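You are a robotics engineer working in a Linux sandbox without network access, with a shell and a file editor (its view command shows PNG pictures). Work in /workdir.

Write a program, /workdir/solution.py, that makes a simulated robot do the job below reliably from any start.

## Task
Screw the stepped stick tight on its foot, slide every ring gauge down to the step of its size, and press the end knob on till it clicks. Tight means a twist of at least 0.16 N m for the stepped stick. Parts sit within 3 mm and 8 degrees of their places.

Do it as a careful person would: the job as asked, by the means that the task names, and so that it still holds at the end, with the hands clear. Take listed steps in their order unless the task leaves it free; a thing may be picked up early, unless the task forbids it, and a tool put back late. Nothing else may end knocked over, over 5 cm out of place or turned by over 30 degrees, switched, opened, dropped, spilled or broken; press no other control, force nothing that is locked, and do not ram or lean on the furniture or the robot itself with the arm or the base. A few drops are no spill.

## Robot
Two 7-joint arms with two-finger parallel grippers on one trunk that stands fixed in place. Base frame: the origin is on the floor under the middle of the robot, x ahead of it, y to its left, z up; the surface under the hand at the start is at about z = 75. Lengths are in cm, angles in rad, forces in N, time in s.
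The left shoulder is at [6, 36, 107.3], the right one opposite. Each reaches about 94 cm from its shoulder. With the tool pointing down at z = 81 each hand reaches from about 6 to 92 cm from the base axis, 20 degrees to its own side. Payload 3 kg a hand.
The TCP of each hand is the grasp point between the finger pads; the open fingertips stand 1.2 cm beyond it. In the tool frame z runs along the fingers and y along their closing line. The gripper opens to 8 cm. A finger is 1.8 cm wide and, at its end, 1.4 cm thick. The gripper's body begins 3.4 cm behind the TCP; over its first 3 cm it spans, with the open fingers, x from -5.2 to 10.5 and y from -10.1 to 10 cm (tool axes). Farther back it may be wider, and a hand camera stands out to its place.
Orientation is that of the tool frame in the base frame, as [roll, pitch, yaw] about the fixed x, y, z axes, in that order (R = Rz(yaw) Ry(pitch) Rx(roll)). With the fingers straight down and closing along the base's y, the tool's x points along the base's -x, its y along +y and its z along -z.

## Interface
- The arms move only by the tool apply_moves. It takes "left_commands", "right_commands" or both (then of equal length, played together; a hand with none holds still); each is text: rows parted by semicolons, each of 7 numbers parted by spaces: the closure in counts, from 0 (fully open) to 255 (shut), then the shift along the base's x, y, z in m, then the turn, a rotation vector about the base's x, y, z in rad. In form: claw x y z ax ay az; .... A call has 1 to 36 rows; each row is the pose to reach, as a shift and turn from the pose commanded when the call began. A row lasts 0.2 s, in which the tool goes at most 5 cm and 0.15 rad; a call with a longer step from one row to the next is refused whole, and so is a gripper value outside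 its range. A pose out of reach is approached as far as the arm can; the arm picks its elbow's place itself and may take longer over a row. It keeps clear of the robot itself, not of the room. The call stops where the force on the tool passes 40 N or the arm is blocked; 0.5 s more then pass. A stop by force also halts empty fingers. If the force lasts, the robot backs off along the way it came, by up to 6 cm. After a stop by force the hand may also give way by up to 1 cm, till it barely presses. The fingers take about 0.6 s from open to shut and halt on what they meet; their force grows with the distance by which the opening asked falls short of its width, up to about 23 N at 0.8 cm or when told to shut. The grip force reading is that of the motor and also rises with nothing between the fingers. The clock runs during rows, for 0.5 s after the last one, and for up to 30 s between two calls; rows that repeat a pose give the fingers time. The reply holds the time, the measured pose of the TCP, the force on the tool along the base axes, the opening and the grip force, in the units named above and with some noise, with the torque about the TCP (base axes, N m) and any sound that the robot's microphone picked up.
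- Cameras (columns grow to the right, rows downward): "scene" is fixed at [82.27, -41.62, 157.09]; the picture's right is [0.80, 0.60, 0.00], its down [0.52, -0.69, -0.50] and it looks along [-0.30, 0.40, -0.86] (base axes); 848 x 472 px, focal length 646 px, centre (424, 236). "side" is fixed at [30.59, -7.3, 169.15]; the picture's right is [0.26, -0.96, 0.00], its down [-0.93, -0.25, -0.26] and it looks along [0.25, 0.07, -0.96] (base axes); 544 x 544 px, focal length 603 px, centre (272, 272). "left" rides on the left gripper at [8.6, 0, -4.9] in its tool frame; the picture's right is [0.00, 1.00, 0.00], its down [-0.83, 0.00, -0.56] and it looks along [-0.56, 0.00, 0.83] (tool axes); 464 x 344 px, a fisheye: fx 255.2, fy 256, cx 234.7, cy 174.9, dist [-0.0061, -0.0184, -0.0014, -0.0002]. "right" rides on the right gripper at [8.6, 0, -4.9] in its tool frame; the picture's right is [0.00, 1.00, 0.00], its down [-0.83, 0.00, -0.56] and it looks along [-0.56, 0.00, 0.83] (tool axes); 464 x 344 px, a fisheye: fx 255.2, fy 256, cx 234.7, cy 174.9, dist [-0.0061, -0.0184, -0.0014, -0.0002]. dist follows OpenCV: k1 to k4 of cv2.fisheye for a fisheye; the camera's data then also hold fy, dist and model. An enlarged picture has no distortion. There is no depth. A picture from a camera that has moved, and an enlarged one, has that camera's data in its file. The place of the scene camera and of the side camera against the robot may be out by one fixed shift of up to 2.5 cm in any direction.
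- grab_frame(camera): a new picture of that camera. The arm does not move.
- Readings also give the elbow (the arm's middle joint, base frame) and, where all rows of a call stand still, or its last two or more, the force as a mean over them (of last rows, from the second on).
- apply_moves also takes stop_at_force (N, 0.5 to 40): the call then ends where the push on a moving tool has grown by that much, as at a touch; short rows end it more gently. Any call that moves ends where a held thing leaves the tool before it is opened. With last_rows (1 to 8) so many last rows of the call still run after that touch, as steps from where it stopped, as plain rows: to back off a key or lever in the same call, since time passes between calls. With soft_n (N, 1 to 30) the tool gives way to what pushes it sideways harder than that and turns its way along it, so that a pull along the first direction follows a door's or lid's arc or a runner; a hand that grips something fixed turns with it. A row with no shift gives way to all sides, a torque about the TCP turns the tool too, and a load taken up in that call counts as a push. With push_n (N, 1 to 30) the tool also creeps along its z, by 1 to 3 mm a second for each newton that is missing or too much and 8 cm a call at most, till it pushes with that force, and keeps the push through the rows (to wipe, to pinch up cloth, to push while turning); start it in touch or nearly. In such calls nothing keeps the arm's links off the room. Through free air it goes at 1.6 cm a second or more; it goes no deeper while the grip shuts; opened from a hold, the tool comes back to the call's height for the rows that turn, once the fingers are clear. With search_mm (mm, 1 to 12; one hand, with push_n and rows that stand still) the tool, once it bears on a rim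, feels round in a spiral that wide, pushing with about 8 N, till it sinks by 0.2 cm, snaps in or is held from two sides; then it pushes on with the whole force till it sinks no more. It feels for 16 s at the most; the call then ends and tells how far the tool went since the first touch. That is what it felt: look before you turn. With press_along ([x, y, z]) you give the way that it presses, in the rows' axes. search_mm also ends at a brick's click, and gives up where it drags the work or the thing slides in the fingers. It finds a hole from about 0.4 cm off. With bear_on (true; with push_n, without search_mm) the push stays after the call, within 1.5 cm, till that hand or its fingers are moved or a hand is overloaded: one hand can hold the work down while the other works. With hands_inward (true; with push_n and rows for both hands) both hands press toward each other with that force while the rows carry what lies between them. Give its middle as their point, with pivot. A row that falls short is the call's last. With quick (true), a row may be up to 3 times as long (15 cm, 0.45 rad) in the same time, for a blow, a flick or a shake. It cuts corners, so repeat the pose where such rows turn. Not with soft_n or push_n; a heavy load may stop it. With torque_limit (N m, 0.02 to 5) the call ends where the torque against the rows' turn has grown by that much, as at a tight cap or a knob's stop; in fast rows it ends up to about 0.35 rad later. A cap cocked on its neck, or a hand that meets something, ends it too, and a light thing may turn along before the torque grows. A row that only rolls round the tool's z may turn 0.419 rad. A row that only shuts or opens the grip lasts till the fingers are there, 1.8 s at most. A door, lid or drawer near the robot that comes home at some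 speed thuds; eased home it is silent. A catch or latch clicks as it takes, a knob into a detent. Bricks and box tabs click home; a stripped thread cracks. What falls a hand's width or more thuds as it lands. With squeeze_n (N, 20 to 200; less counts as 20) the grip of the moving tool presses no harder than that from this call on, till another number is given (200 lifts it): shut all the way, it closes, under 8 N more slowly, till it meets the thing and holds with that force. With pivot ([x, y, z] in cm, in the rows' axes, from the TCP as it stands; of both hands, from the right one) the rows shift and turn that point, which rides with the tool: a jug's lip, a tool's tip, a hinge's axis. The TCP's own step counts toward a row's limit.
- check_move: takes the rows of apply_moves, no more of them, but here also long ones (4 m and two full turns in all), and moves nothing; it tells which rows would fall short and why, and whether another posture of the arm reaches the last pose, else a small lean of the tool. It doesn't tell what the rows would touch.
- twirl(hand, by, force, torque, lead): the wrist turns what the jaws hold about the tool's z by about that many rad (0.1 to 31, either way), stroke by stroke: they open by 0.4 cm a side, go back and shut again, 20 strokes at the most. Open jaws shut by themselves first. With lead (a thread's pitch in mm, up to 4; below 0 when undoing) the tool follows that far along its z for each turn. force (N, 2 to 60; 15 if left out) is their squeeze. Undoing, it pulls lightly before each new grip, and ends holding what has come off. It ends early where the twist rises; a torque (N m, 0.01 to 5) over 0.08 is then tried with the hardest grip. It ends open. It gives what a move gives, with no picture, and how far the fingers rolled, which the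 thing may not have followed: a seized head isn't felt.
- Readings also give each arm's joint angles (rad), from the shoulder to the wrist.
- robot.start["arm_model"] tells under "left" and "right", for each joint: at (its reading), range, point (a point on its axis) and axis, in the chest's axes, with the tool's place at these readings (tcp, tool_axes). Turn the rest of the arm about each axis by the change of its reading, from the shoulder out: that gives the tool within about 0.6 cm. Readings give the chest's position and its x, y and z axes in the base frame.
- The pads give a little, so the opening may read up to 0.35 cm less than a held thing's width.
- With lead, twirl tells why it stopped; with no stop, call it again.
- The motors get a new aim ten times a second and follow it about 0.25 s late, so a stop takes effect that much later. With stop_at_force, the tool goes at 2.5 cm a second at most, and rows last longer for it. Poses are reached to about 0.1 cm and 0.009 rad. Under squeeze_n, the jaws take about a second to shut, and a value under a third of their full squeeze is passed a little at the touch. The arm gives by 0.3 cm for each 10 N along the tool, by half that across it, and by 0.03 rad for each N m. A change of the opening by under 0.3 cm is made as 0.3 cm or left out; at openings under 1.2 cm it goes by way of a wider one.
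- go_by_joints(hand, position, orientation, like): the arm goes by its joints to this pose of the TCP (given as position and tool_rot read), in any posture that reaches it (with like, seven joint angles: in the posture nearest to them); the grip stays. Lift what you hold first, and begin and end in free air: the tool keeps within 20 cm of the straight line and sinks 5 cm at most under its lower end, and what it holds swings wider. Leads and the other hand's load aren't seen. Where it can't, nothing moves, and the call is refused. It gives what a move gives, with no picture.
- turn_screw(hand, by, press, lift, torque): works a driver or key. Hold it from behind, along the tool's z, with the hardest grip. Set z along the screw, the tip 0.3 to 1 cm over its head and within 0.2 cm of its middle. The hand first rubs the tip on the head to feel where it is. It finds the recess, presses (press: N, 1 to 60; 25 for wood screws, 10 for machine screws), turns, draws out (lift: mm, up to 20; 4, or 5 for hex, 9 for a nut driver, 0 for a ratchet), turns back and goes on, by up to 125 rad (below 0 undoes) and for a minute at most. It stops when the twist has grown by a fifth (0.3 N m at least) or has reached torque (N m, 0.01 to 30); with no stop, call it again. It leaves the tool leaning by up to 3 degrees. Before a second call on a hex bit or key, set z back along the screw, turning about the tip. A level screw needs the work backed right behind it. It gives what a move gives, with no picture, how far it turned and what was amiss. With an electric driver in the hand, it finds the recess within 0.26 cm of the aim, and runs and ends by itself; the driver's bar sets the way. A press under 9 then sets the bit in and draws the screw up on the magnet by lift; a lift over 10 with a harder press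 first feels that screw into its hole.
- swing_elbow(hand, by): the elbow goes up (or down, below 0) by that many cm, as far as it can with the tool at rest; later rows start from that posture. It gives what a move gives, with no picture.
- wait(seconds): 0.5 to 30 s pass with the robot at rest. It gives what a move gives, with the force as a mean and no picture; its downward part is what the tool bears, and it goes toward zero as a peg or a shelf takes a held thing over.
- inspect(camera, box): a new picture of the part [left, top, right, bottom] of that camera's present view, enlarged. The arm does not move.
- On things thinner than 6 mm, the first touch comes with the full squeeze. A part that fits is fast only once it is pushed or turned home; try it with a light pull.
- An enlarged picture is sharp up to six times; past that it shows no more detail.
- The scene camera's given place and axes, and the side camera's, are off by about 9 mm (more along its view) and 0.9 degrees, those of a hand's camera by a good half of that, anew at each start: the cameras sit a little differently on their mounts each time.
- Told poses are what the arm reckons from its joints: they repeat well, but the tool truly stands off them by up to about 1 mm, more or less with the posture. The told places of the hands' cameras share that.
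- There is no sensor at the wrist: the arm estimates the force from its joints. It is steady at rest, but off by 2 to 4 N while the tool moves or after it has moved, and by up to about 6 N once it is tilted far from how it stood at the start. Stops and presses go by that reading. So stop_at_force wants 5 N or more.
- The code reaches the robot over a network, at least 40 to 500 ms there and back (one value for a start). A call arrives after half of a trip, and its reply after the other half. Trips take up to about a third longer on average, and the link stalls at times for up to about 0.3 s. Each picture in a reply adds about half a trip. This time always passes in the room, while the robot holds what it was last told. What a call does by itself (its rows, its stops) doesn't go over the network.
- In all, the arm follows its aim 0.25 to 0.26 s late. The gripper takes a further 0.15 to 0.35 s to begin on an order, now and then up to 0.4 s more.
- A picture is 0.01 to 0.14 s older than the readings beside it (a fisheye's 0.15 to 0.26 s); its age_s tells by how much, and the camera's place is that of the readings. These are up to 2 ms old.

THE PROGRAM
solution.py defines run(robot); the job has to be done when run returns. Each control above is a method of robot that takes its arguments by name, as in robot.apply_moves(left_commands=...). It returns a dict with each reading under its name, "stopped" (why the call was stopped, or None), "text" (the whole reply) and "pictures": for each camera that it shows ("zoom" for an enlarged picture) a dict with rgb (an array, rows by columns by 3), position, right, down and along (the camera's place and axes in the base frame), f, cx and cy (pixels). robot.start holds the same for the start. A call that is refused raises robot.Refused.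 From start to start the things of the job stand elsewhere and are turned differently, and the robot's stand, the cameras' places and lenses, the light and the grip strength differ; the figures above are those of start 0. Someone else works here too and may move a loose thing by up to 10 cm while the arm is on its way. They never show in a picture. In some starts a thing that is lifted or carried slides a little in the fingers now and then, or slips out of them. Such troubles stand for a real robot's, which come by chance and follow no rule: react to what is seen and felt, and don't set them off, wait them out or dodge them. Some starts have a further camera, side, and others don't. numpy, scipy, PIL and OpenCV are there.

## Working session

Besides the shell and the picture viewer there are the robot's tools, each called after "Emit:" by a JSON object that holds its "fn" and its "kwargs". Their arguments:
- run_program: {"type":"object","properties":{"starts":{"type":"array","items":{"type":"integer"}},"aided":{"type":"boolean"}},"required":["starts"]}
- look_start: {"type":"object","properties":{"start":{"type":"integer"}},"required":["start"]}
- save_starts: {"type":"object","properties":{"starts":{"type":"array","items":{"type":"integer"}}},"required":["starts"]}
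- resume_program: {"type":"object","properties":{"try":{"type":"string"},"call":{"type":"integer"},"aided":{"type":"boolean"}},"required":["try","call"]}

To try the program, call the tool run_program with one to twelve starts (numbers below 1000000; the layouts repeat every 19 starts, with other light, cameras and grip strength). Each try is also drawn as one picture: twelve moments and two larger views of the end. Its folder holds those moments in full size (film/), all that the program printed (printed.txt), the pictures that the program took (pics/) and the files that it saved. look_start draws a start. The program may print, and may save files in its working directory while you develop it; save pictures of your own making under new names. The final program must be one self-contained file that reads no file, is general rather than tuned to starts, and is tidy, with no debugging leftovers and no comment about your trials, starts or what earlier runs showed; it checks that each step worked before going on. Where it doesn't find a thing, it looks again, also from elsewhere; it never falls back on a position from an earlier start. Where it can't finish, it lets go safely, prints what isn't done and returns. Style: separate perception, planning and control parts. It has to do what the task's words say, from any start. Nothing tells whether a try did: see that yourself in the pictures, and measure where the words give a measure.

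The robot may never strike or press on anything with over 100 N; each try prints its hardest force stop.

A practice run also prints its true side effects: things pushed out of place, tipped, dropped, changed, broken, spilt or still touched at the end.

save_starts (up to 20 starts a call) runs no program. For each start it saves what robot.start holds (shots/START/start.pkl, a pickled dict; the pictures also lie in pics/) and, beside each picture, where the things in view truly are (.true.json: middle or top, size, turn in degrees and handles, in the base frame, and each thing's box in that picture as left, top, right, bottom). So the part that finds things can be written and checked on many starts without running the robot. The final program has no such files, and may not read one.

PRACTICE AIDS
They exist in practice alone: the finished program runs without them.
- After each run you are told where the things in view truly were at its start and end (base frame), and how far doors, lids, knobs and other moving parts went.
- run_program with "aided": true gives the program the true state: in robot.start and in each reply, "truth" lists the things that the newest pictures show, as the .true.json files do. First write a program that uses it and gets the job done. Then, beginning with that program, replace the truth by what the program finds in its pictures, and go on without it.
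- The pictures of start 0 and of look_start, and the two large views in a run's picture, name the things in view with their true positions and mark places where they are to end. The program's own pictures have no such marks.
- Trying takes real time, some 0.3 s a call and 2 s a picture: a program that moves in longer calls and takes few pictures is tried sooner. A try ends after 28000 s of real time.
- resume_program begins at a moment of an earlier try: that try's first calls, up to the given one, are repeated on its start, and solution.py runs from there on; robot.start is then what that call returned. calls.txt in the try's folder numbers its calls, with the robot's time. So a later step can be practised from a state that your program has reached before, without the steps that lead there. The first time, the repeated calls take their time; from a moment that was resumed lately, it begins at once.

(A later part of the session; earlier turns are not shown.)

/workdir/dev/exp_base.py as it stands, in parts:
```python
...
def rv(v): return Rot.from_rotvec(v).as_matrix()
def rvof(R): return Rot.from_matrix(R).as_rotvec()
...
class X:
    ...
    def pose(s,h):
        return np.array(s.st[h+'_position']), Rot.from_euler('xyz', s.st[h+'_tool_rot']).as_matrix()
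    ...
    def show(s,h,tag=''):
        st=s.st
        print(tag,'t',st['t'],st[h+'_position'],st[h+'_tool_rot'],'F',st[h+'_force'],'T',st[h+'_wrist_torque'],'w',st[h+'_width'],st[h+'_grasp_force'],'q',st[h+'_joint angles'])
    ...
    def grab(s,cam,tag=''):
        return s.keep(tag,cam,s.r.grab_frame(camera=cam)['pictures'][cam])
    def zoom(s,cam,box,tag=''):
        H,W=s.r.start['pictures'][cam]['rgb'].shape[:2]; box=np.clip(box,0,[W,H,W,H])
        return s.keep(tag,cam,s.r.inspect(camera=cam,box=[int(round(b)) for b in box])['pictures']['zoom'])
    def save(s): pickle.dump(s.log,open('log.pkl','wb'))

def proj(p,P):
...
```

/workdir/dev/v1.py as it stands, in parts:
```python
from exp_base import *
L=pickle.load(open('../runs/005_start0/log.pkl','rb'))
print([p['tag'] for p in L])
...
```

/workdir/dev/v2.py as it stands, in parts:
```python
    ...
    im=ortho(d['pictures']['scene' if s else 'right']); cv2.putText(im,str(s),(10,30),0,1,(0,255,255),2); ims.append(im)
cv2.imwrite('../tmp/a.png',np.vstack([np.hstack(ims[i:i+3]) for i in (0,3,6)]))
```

View /workdir/tmp/a.png

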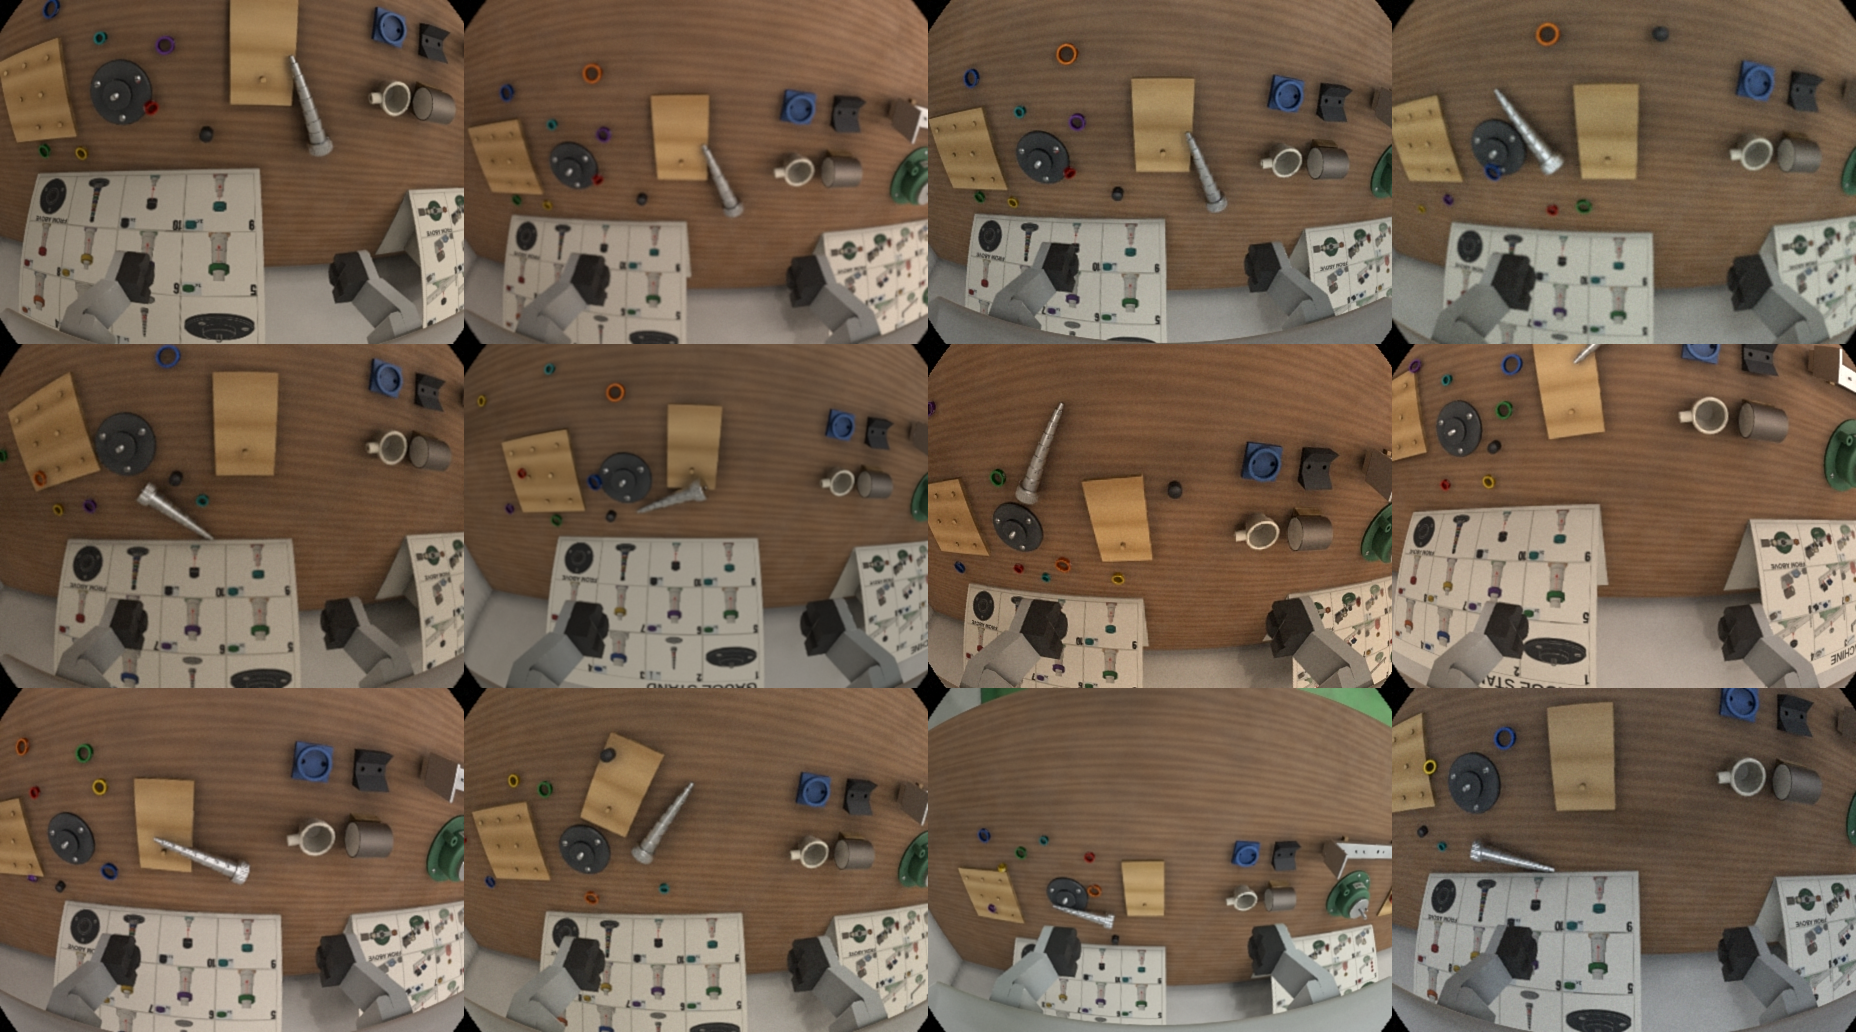

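```bash
cd /workdir/dev; cat >> exp_base.py <<'EOF'

def Raz(az,th,roll=0):
    az,th,roll=np.radians([az,th,roll])
    return rv([0,0,az])@rv([roll,0,0])@np.diag([1.,-1,-1])@rv([0,th,0])
CAMP=np.array([8.6,0,-4.9]); CAMA=np.array([-0.5635,0,0.8261])
def go(x,h,p,az,th,roll=0,claw=None,**kw):
    """az unwrapped, mirrored for the right arm"""
    if not hasattr(x,'ang'): x.ang={'left':np.array([180.,0,0]),'right':np.array([-180.,0,0])}
    a0=x.ang[h]; a1=np.array([az,th,roll],float); p0,R0=x.pose(h); p=np.array(p,float)
    if claw is not None: x.claw[h]=claw
    if np.abs(a1-a0).sum()>165:
        go(x,h,(p+p0)/2,*((a0+a1)/2)); return go(x,h,p,az,th,roll,**kw)
    n=int(max(1,np.ceil(np.linalg.norm(p-p0)/4.),np.ceil(np.radians(np.abs(a1-a0).sum())/0.135)))
    rows=[(x.claw[h],(p-p0)*k/n,rvof(Raz(*(a0+(a1-a0)*k/n))@R0.T)) for k in range(1,n+1)]
    r=x.rows(h,rows+rows[-1:],**kw); x.ang[h]=a1
    return r
def campose(x,h):
    p,R=x.pose(h); c=dict(x.r.start['pictures'][h])
    c.update(position=p+R@CAMP,right=R[:,1],along=R@CAMA,down=R@np.array([-0.8261,0,-0.5635]))
    return c
def look(x,h,P,rad,tag):
    c=campose(x,h); u=proj(c,P); s=max(39,rad/np.linalg.norm(P-c['position'])*255)
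    return x.zoom(h,[u[0]-s,u[1]-s,u[0]+s,u[1]+s],tag)
def view(x,h,P,az,th,dist,up=0):
    R=Raz(az,th); d=R@rv([0,np.radians(up),0])@CAMA
    return go(x,h,np.array(P)-d*dist-R@CAMP,az,th)
EOF
cat > e2.py <<'EOF'
def run(robot):
    x=X(robot); t0=time.time()
    T={t['name']:np.array(t['centre']) for t in robot.start['truth']}
    F=T['crucible']+[-0.1,-36,-0.8]
    for h,o,s in (('left','right',1),('right','left',-1)):
        go(x,o,[38,-s*38,105],-s*180,0)
        go(x,h,[F[0]-5,F[1]+s*8,108],s*180,0); x.grab(h,'raw'); x.zoom(h,[60,0,404,344],'wide')
        for az,th,d in ((180,0,30),(180,10,19),(110,30,18),(45,45,20),(0,34,18),(0,34,32),(-30,10,20)):
            view(x,h,F,s*az,th,d); x.show(h,str((az,th,d))); look(x,h,F,6,'foot')
            if d==18 and az==0: look(x,h,F+[0,0,1],1,'stud'); x.grab(h,'raw')
        for n,P in T.items():
            if ('ring' in n or n in('end knob','stepped stick')) and (P[1]-F[1])*s>0:
                go(x,h,x.pose(h)[0]*[1,1,0]+[0,0,88],0,34)
                for az,th,d in ((0,34,20),(40,15,20)):
                    view(x,h,P,s*az,th,d); look(x,h,P,8 if 'stick' in n else 2,n)
                    if az==0: look(x,h,P,8,'ctx')
        go(x,h,[45,s*25,105],0,20)
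        go(x,h,[38,s*38,105],s*180,0)
    print(time.time()-t0,len(x.log))
    x.save()
EOF
cat exp_base.py e2.py > ../solution.py
```

```text
(no output)
```

Emit:
{"fn": "run_program", "kwargs": {"starts": [0], "aided": true}}

```text
start 0: the program crashed; ended at 11 s after 11 calls; force stops 0; side effects: none; picture: runs/007_start0/film.png
truly, at the start (base frame, cm): blue ring gauge middle [50.5, -13.8, 75.4], turned -95.0 degrees; orange ring gauge middle [49.8, 3.5, 75.4], turned -21.0 degrees; green ring gauge middle [73.9, -21.5, 75.4], turned -85.0 degrees; purple ring gauge middle [59.6, 3.8, 75.4], turned -52.0 degrees; yellow ring gauge middle [74.7, -12.7, 75.4], turned 111.0 degrees; red ring gauge middle [67.7, 1.1, 76.0], turned -16.0 degrees; teal ring gauge middle [57.2, -5.3, 75.4], turned 13.0 degrees; stepped stick middle [67.3, 21.9, 76.6], turned 115.0 degrees; end knob middle [72.0, 8.5, 75.9], turned 79.0 degrees; stick board middle [60.7, 15.8, 76.0], turned -90.0 degrees; crucible middle [64.6, 33.3, 76.8], turned -80.0 degrees; gauge board middle [63.5, -20.5, 75.8], turned -90.0 degrees; gauge leaflet middle [87.9, -4.7, 88.3], turned -89.0 degrees; crucible carriage middle [55.0, 33.0, 75.9], turned -93.0 degrees; plaster flask middle [64.5, 42.0, 78.3], turned -90.0 degrees; flask chock middle [64.5, 42.0, 76.2], turned -90.0 degrees
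truly, at the end (base frame, cm): blue ring gauge middle [50.5, -13.8, 75.4], turned -95.0 degrees; orange ring gauge middle [49.8, 3.5, 75.4], turned -21.0 degrees; green ring gauge middle [73.9, -21.5, 75.4], turned -85.0 degrees; purple ring gauge middle [59.6, 3.8, 75.4], turned -52.0 degrees; yellow ring gauge middle [74.7, -12.7, 75.4], turned 111.0 degrees; red ring gauge middle [67.7, 1.1, 76.0], turned -16.0 degrees; teal ring gauge middle [57.2, -5.3, 75.4], turned 13.0 degrees; stepped stick middle [67.3, 21.9, 76.6], turned 115.0 degrees; end knob middle [72.0, 8.5, 75.9], turned 79.0 degrees; gauge board middle [63.5, -20.5, 75.8], turned -90.0 degrees; gauge leaflet middle [87.9, -4.7, 88.3], turned -89.0 degrees; stick board middle [60.7, 15.8, 76.0], turned -90.0 degrees; crucible middle [64.6, 33.3, 76.8], turned -80.0 degrees; crucible carriage middle [55.0, 33.0, 75.9], turned -93.0 degrees
(180, 0, 30) t 5.5 [56.23, -2.75, 95.79] [3.141, 0.0, 3.141] F [0.3, 0.8, 0.2] T [0.01, 0.02, 0.2] w 7.99 0.0 q [0.517, 0.38, 0.154, 1.857, -0.073, 0.909, 0.703]
(180, 10, 19) t 7.4 [64.3, -2.6, 87.06] [-3.14, -0.18, -3.138] F [0.6, 0.8, 0.1] T [-0.12, 0.09, 0.13] w 7.99 0.0 q [0.45, 0.787, 0.148, 1.4, -0.009, 1.114, 0.572]
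(110, 30, 18) t 10.1 [65.25, -4.96, 85.94] [-3.14, -0.405, 2.313] F [0.4, 0.5, 0.9] T [-0.04, 0.06, 0.09] w 7.99 0.0 q [0.593, 1.283, 0.122, 0.504, -0.19, 1.758, -0.175]
Traceback (most recent call last):
  File "solution.py", line 95, in run
    view(x,h,F,s*az,th,d); x.show(h,str((az,th,d))); look(x,h,F,6,'foot')
    ~~~~^^^^^^^^^^^^^^^^^
  File "solution.py", line 86, in view
    return go(x,h,np.array(P)-d*dist-R@CAMP,az,th)
  File "solution.py", line 75, in go
    r=x.rows(h,rows+rows[-1:],**kw); x.ang[h]=a1
  File "solution.py", line 22, in rows
    r=s.upd(s.r.apply_moves(**{h+'_commands':txt},**kw))
            ~~~~~~~~~~~~~~~^^^^^^^^^^^^^^^^^^^^^^^^^^^^
Refused: row 1 steps farther than a row can; nothing moved
```

```bash
cd /workdir/dev; cat > p0_head.py <<'EOF'
"""Assemble the gauge stand: screw on the stepped stick, slide the ring gauges down, press on the end knob.

The file has these parts: geometry, what is known of the parts and the gripper, perception, planning,
control, and the job itself. Lengths are in cm and angles in rad unless a name says otherwise.
"""
import itertools
from dataclasses import dataclass, field, replace

import cv2
import numpy as np
from scipy import ndimage
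from scipy.spatial.transform import Rotation

EOF
cat > p1_geom.py <<'EOF'

# ======================================================================================================
# Geometry
# ======================================================================================================

UP = np.array([0.0, 0.0, 1.0])
FINGERS_DOWN = np.diag([1.0, -1.0, -1.0])


def unit(v):
    v = np.asarray(v, float)
    return v / np.maximum(np.linalg.norm(v, axis=-1, keepdims=True), 1e-12)


def turn(vector):
    """Rotation matrix of a rotation vector."""
    return Rotation.from_rotvec(np.asarray(vector, float)).as_matrix()


def turn_vector(matrix):
    return Rotation.from_matrix(matrix).as_rotvec()


def turn_onto(a, b):
    """Shortest rotation that takes direction a onto direction b."""
    normal = np.cross(a, b)
    if np.linalg.norm(normal) < 1e-9:
        normal = across(a)[0]
    return turn(unit(normal) * angle_between(a, b))


def angle_between(a, b):
    return float(np.arctan2(np.linalg.norm(np.cross(a, b)), np.dot(a, b)))


def across(axis):
    """Two unit vectors square to the axis; the first is level."""
    first = np.cross(UP, axis)
    first = unit(first) if np.linalg.norm(first) > 1e-6 else np.array([1.0, 0.0, 0.0])
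    return first, np.cross(axis, first)


def wrap(angle):
    return (angle + np.pi) % (2 * np.pi) - np.pi


def level(heading):
    return np.array([np.cos(heading), np.sin(heading), 0.0])


def tool_axes(heading, tilt):
    """Fingers down, camera toward the heading, then tilted so that the camera's side rises."""
    return turn(UP * heading) @ FINGERS_DOWN @ turn([0.0, tilt, 0.0])


@dataclass(frozen=True)
class Pose:
    p: np.ndarray
    R: np.ndarray

    def to_world(self, points):
        return np.asarray(points) @ self.R.T + self.p

    def to_local(self, points):
        return (np.asarray(points) - self.p) @ self.R

    def shifted(self, shift):
        return Pose(self.p + shift, self.R)

    def swing_and_twist(self):
        """The tool's lean from straight down (a level rotation vector) and its heading before that lean."""
        lean = turn_onto(-UP, self.R[:, 2])
        x = lean.T @ self.R[:, 0]
        return turn_vector(lean), float(np.arctan2(x[1], x[0]))


def poses_between(start, goal, laps=0, step=4.0, step_angle=0.13):
    """Evenly spaced poses after start up to goal; laps adds whole turns about the upright."""
    swing0, twist0 = start.swing_and_twist()
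    swing1, twist1 = goal.swing_and_twist()
    twist = wrap(twist1 - twist0) + 2 * np.pi * laps
    angle = np.linalg.norm(swing1 - swing0) + abs(twist)
    count = int(max(1, np.ceil(np.linalg.norm(goal.p - start.p) / step), np.ceil(angle / step_angle)))
    share = np.arange(1, count + 1)[:, None] / count
    axes = turn(swing0 + share * (swing1 - swing0)) @ turn((twist0 + share * twist) * UP) @ FINGERS_DOWN
    return [Pose(p, R) for p, R in zip(start.p + share * (goal.p - start.p), axes)]


class Kinematics:
    """One arm's joints, worked for many postures at a time."""

    def __init__(self, model, chest_position, chest_axes):
        chest = Pose(np.array(chest_position, float), np.array(chest_axes, float).T)
        self.rest = np.array(model["at"], float)
        self.low, self.high = np.array(model["range"], float).T
        self.points = chest.to_world(model["point"])
        self.axes = unit(np.array(model["axis"], float) @ chest.R.T)
        axes = Rotation.from_matrix(chest.R @ np.array(model["tool_axes"], float).T).as_matrix()
        self.tool = Pose(chest.to_world(model["tcp"]), axes)
        self.shoulder = self.points[0]
        self.cross = np.array([np.cross(axis, np.eye(3)).T for axis in self.axes])

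    def forward(self, joints):
        """For N postures: the TCP, the tool's axes, and each joint's point and axis."""
        delta = np.atleast_2d(joints) - self.rest
        R = np.broadcast_to(np.eye(3), (len(delta), 3, 3))
        shift = np.zeros((len(delta), 3))
        points, axes = np.empty((2, len(delta), 7, 3))
        for j, (point, axis, K) in enumerate(zip(self.points, self.axes, self.cross)):
            points[:, j], axes[:, j] = R @ point + shift, R @ axis
            angle = delta[:, j, None, None]
            R = R @ (np.eye(3) + np.sin(angle) * K + (1 - np.cos(angle)) * (K @ K))
            shift = points[:, j] - R @ point
        return R @ self.tool.p + shift, R @ self.tool.R, points, axes

    def solve(self, positions, rotations, seeds, rounds=12):
        """Postures near the seeds for N poses, and whether each is reached."""
        joints = np.array(np.broadcast_to(seeds, (len(positions), 7)))
        for _ in range(rounds + 1):
            tcp, R, points, axes = self.forward(joints)
            miss = np.hstack([(positions - tcp) / 30, turn_vector(rotations @ R.transpose(0, 2, 1))])
            size = np.linalg.norm(miss, axis=1)
            if size.max() < 1e-3:
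                break
            J = np.concatenate([np.cross(axes, tcp[:, None] - points) / 30, axes], axis=2)
            gain = np.linalg.solve(J.transpose(0, 2, 1) @ J + 2e-3 * np.eye(6), miss[..., None])
            step = (J @ gain)[..., 0]
            step *= np.minimum(1, 0.5 / np.maximum(np.abs(step).max(axis=1, keepdims=True), 1e-9))
            joints = np.clip(joints + step, self.low + 0.02, self.high - 0.02)
            joints[:, 3] = np.maximum(joints[:, 3], STRETCHED_ELBOW)
        return joints, size < 4e-3

    def slack(self, joints):
        """How far each posture is from a joint's end or a stretched elbow."""
        room = np.minimum(joints - self.low, self.high - joints).min(axis=-1)
        return np.minimum(room, joints[..., 3] - STRETCHED_ELBOW)

    def elbow_up(self, positions, rotations):
        """Postures with the elbow up for N poses, and whether each is reached."""
        wrist = positions - 20 * rotations[:, :, 2] - self.shoulder
        bearing = np.arctan2(wrist[:, 1], wrist[:, 0])
        seeds = np.tile([0.0, 0.5, 0.0, 1.7, 0.0, 1.1, 0.0], (len(positions), 1))
        seeds[:, 0] = bearing * np.sign(self.axes[0, 2])
        _, R, _, axes = self.forward(seeds)
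        lean = np.cross(R[:, :, 2], rotations[:, :, 2])
        cosine = np.sum(R[:, :, 2] * rotations[:, :, 2], axis=1)
        R = turn(unit(lean) * np.arccos(np.clip(cosine, -1, 1))[:, None]) @ R
        roll = np.arctan2(np.sum(R[:, :, 1] * rotations[:, :, 0], axis=1),
                          np.sum(R[:, :, 0] * rotations[:, :, 0], axis=1))
        middle = (self.low[6] + self.high[6]) / 2
        seeds[:, 6] = middle + wrap(roll * np.sign(self.axes[6] @ self.tool.R[:, 2]) - middle)
        return self.solve(positions, rotations, seeds, rounds=20)

    def along(self, joints, path):
        """The postures along a path of poses, or None if the arm can't follow it."""
        postures = []
        for pose in path:
            joints, reached = self.solve(pose.p[None], pose.R[None], joints, rounds=6)
            if not reached[0]:
                return None
            postures.append(joints[0])
        return np.array(postures)


STRETCHED_ELBOW = 0.55

EOF
cat p0_head.py p1_geom.py > lib.py; cat > t_kin.py <<'EOF'
from lib import *
import pickle,time
d=pickle.load(open('../shots/0/start.pkl','rb'))
K={h:Kinematics(d['arm_model'][h],d['chest position'],d['chest axes']) for h in('left','right')}
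np.set_printoptions(precision=2,suppress=True,linewidth=150)
for q in ([0.517, 0.38, 0.154, 1.857, -0.073, 0.909, 0.703],[0.593, 1.283, 0.122, 0.504, -0.19, 1.758, -0.175],[1.175, 0.833, -0.419, 1.471, -1.506, 1.176, -2.971],[1.573, 1.134, -1.061, 1.503, -0.953, 0.82, 0.051]):
    t,R,_,_=K['left'].forward(np.array(q)); print(t,Rotation.from_matrix(R).as_euler('xyz'))
for h in K:
  for P in ([64,-2,76],[74,0,76],[74,0,91],[45,0,76],[89,10,76],[40,20,84]):
    for th in (0,38,75):
        az=np.radians(np.arange(-180,180,15)); R=np.array([tool_axes(a,np.radians(th)) for a in az])
        t0=time.time(); q,ok=K[h].elbow_up(np.tile(np.array(P,float),(len(az),1)),R)
        print(h,P,th,''.join(('%d'%min(9,s*10) if o else '.') for o,s in zip(ok,K[h].slack(q))), round(time.time()-t0,3))
EOF
python3 t_kin.py
```

```text
[[56.2  -2.81 95.87]] [[-3.14  0.    3.14]]
[[65.26 -4.98 85.88]] [[-3.14 -0.41  2.31]]
[[ 67.98 -10.05 100.04]] [[-1.57  0.55 -1.15]]
[[ 67.89 -10.15  99.93]] [[ 1.57 -0.55  2.  ]]
left [64, -2, 76] 0 888741..0358888888888888 0.009
left [64, -2, 76] 38 .156777500235777763..... 0.008
left [64, -2, 76] 75 ....4552.....4553....... 0.008
left [74, 0, 76] 0 4444420..244444444444444 0.009
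left [74, 0, 76] 38 ....2564004466653....... 0.007
left [74, 0, 76] 75 .....233.....243........ 0.007
left [74, 0, 91] 0 5555520..245555555555555 0.007
left [74, 0, 91] 38 ....3653004679974....... 0.007
left [74, 0, 91] 75 .....6774...07762....... 0.007
left [45, 0, 76] 0 777520.02477777777777777 0.007
left [45, 0, 76] 38 99998740...0278999999999 0.007
left [45, 0, 76] 75 56778887....78887653...2 0.008
left [89, 10, 76] 0 ........................ 0.007
left [89, 10, 76] 38 ..........0331.......... 0.008
left [89, 10, 76] 75 ........0............... 0.007
left [40, 20, 84] 0 2222220..122222222222222 0.007
left [40, 20, 84] 38 665443222...222334556677 0.008
left [40, 20, 84] 75 999765321...123457899999 0.007
right [64, -2, 76] 0 88888888888887520.024788 0.007
right [64, -2, 76] 38 .....3677886421006887763 0.007
right [64, -2, 76] 75 .......14564.....46541.. 0.007
right [74, 0, 76] 0 4444444444444442..024444 0.007
right [74, 0, 76] 38 ........3566644004652... 0.007
right [74, 0, 76] 75 .........332.....332.... 0.007
right [74, 0, 91] 0 5555555555555542..025555 0.007
right [74, 0, 91] 38 ........4799764003563... 0.007
right [74, 0, 91] 75 ........26770...4776.... 0.007
right [45, 0, 76] 0 777777777777777420.02577 0.007
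right [45, 0, 76] 38 99999999998720...0478999 0.007
right [45, 0, 76] 75 52...35678887....7888776 0.007
right [89, 10, 76] 0 ........................ 0.007
right [89, 10, 76] 38 ........................ 0.007
right [89, 10, 76] 75 ........................ 0.007
right [40, 20, 84] 0 999999999999999742..0257 0.007
right [40, 20, 84] 38 764212468999974320078999 0.006
right [40, 20, 84] 75 .........57888....788875 0.007
```

```bash
cd /workdir/dev; cat > exp2.py <<'EOF'

import pickle,time
CAMP=np.array([8.6,0,-4.9]); CAMR=np.array([[0,1,0],[-0.8261,0,-0.5635],[-0.5635,0,0.8261]]).T
class X:
    def __init__(s, robot):
        s.r = robot; s.st = dict(robot.start); s.claw={'left':0,'right':0}; s.log=[]
        s.K={h:Kinematics(s.st['arm_model'][h],s.st['chest position'],s.st['chest axes']) for h in('left','right')}
    def upd(s, r):
        if 't' in r: s.st.update(r)
        if r.get('stopped'): print('STOP',r['stopped'])
        if 't' in r:
            ex=[l for l in r['text'].split('\n') if not l.startswith(('t:','left_','right_','chest','left joints','right joints'))]
            if ex: print('  TXT',ex)
        return r
    def pose(s,h):
        return Pose(np.array(s.st[h+'_position']), Rotation.from_euler('xyz', s.st[h+'_tool_rot']).as_matrix())
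    def q(s,h): return np.array(s.st[h+'_joint angles'])
    def rows(s,h,rows,**kw):
        txt=';'.join('%d %.5f %.5f %.5f %.5f %.5f %.5f'%(c,*(np.array(d)/100),*a) for c,d,a in rows)
        return s.upd(s.r.apply_moves(**{h+'_commands':txt},**kw))
    def follow(s,h,path,**kw):
        path=list(path)
        while path:
            o=s.pose(h); rows=[]
            while path and len(rows)<35:
                a=turn_vector(path[0].R@o.R.T)
                if np.linalg.norm(a)>2.8: break
                rows.append((s.claw[h],path.pop(0).p-o.p,a))
            r=s.rows(h,rows+rows[-1:],**kw)
            if r['stopped']: break
        return r
    def go(s,h,goal,step=4.,**kw):
        for laps in (0,1,-1):
            path=poses_between(s.pose(h),goal,laps,step)
            Q=s.K[h].along(s.q(h),path)
            if Q is not None:
                r=s.follow(h,path,**kw)
                if np.abs(Q[-1]-s.q(h)).max()>0.15 and not r['stopped']: print('   q pred',Q[-1].round(2),'got',s.q(h))
                return r
        print('NO PATH',goal.p); return None
    def shift(s,h,d,**kw): return s.go(h,s.pose(h).shifted(np.array(d,float)),**kw)
    def grip(s,h,w,**kw):
        s.claw[h]=int(round(255*(1-w/8)))
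        return s.rows(h,[(s.claw[h],[0,0,0],[0,0,0])]*2,**kw)
    def show(s,h,tag=''):
        st=s.st
        print(tag,'t',st['t'],st[h+'_position'],st[h+'_tool_rot'],'F',st[h+'_force'],'T',st[h+'_wrist_torque'],'w',st[h+'_width'],st[h+'_grasp_force'])
    def keep(s,tag,cam,p):
        p=dict(p); p['tag']=tag; p['cam']=cam
        p['st']={k:v for k,v in s.st.items() if k not in('pictures','text','arm_model')}
        s.log.append(p); return p
    def grab(s,cam,tag=''):
        return s.keep(tag,cam,s.r.grab_frame(camera=cam)['pictures'][cam])
    def zoom(s,cam,box,tag=''):
        H,W=s.r.start['pictures'][cam]['rgb'].shape[:2]; box=np.clip(box,0,[W,H,W,H])
        return s.keep(tag,cam,s.r.inspect(camera=cam,box=[int(round(b)) for b in box])['pictures']['zoom'])
    def save(s): pickle.dump(s.log,open('log.pkl','wb'))
    def look(s,h,P,rad,tag):
        c=dict(s.r.start['pictures'][h])
        if h in s.K:
            o=s.pose(h); R=o.R@CAMR
            c.update(position=o.to_world(CAMP),right=R[:,0],down=R[:,1],along=R[:,2])
        u=proj(c,P); k=max(39,rad/np.linalg.norm(P-c['position'])*c['f'])
        return s.zoom(h,[u[0]-k,u[1]-k,u[0]+k,u[1]+k],tag)
    def view(s,h,P,az,th,dist):
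        R=tool_axes(np.radians(az),np.radians(th))
        return s.go(h,Pose(np.array(P)-R@CAMR[:,2]*dist-R@CAMP,R))
def TP(p,az,th): return Pose(np.array(p,float),tool_axes(np.radians(az),np.radians(th)))
def proj(p,P):
    d=np.asarray(P,float)-p['position']
    x,y,z=d@p['right'],d@p['down'],d@p['along']
    if p.get('model')=='fisheye':
        r=np.hypot(x,y)+1e-9; th=np.arctan2(r,z); k=p['dist']
        td=th*(1+k[0]*th**2+k[1]*th**4+k[2]*th**6+k[3]*th**8)
        return np.stack([p['cx']+p['f']*td*x/r, p['cy']+p['fy']*td*y/r],-1)
    return np.stack([p['cx']+p['f']*x/z,p['cy']+p['f']*y/z],-1)
EOF
cat > e2.py <<'EOF'
def run(robot):
    x=X(robot); t0=time.time()
    T={t['name']:np.array(t['centre']) for t in robot.start['truth']}
    F=T['crucible']+[-0.1,-36,-0.8]
    for h,o,s in (('left','right',1),('right','left',-1)):
        x.go(o,TP([38,-s*33,105],180,0))
        x.go(h,TP([F[0]-5,F[1]+s*8,108],180,0)); x.grab(h,'raw'); x.zoom(h,[60,0,404,344],'wide')
        for az,th,d in ((180,0,30),(180,0,20),(90,10,19),(30,45,20),(0,34,18),(0,34,32),(-30,10,21)):
            if not x.view(h,F,s*az,th,d): continue
            x.look(h,F,6,'foot')
            if d==18 and az==0: x.look(h,F+[0,0,1],1,'stud'); x.grab(h,'raw')
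        for n,P in T.items():
            if ('ring' in n or n in('end knob','stepped stick')) and (P[1]-F[1])*s>0:
                x.go(h,TP(x.pose(h).p*[1,1,0]+[0,0,88],0,34))
                for az,th,d in ((0,34,20),(30,15,20)):
                    if not x.view(h,P,s*az,th,d): continue
                    x.look(h,P,8 if 'stick' in n else 2,n)
                    if az==0: x.look(h,P,8,'ctx')
        x.go(h,TP([45,s*25,105],0,20))
        x.go(h,TP([38,s*33,105],180,0))
    print(time.time()-t0,len(x.log))
    x.save()
EOF
cat lib.py exp2.py e2.py > ../solution.py
```

```text
(no output)
```

Emit:
{"fn": "run_program", "kwargs": {"starts": [0], "aided": true}}

```text
start 0: the program ran to its end; ended at 135 s after 100 calls; force stops 0; side effects: none; picture: runs/008_start0/film.png
truly, at the start (base frame, cm): blue ring gauge middle [50.5, -13.8, 75.4], turned -95.0 degrees; orange ring gauge middle [49.8, 3.5, 75.4], turned -21.0 degrees; green ring gauge middle [73.9, -21.5, 75.4], turned -85.0 degrees; purple ring gauge middle [59.6, 3.8, 75.4], turned -52.0 degrees; yellow ring gauge middle [74.7, -12.7, 75.4], turned 111.0 degrees; red ring gauge middle [67.7, 1.1, 76.0], turned -16.0 degrees; teal ring gauge middle [57.2, -5.3, 75.4], turned 13.0 degrees; stepped stick middle [67.3, 21.9, 76.6], turned 115.0 degrees; end knob middle [72.0, 8.5, 75.9], turned 79.0 degrees; stick board middle [60.7, 15.8, 76.0], turned -90.0 degrees; crucible middle [64.6, 33.3, 76.8], turned -80.0 degrees; gauge board middle [63.5, -20.5, 75.8], turned -90.0 degrees; gauge leaflet middle [87.9, -4.7, 88.3], turned -89.0 degrees; crucible carriage middle [55.0, 33.0, 75.9], turned -93.0 degrees; plaster flask middle [64.5, 42.0, 78.3], turned -90.0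 degrees; flask chock middle [64.5, 42.0, 76.2], turned -90.0 degrees
truly, at the end (base frame, cm): blue ring gauge middle [50.5, -13.8, 75.4], turned -95.0 degrees; orange ring gauge middle [49.8, 3.5, 75.4], turned -21.0 degrees; green ring gauge middle [73.9, -21.5, 75.4], turned -85.0 degrees; purple ring gauge middle [59.6, 3.8, 75.4], turned -52.0 degrees; yellow ring gauge middle [74.7, -12.7, 75.4], turned 111.0 degrees; red ring gauge middle [67.7, 1.1, 76.0], turned -16.0 degrees; teal ring gauge middle [57.2, -5.3, 75.4], turned 13.0 degrees; stepped stick middle [67.3, 21.9, 76.6], turned 115.0 degrees; end knob middle [72.0, 8.5, 75.9], turned 79.0 degrees; crucible carriage middle [55.0, 33.0, 75.9], turned -93.0 degrees; flask cradle middle [55.0, 41.5, 76.3], turned -86.0 degrees; plaster flask middle [64.5, 42.0, 78.3], turned -90.0 degrees; crucible middle [64.6, 33.3, 76.8], turned -80.0 degrees; flask chock middle [64.5, 42.0, 76.2], turned -90.0 degrees; gauge board middle [63.5, -20.5, 75.8], turned -90.0 degrees; stick board middle [60.7, 15.8, 76.0], turned -90.0 degrees
129.10849285125732 49
```

```bash
cd /workdir/dev; cat > sheet.py <<'EOF'
import pickle,sys,cv2,numpy as np
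def sheet(ims,out='../tmp/a.png',cols=4,size=464):
    o=[]
    for im,t in ims:
        im=np.ascontiguousarray(im); s=size/max(im.shape[:2]); im=cv2.resize(im,None,fx=s,fy=s,interpolation=cv2.INTER_AREA if s<1 else cv2.INTER_CUBIC)
        c=np.zeros((size,size,3),np.uint8); c[:im.shape[0],:im.shape[1]]=im[:size,:size]
        cv2.putText(c,t,(4,16),0,0.5,(0,255,255),1); o.append(c)
    while len(o)%cols: o.append(o[0]*0)
    cv2.imwrite(out,np.vstack([np.hstack(o[i:i+cols]) for i in range(0,len(o),cols)]))
if __name__=='__main__':
    L=pickle.load(open(sys.argv[1]+'/log.pkl','rb'))
    idx=eval(sys.argv[2]) if len(sys.argv)>2 else range(len(L))
    sheet([(L[i]['rgb'][:,:,::-1],f"{i} {L[i]['cam']} {L[i]['tag']} f{L[i]['f']:.0f}") for i in idx if i<len(L)],cols=int(sys.argv[3]) if len(sys.argv)>3 else 4,size=int(sys.argv[4]) if len(sys.argv)>4 else 464)
EOF
python3 sheet.py ../runs/008_start0 "range(0,24)" 6 320
```

```text
(no output)
```

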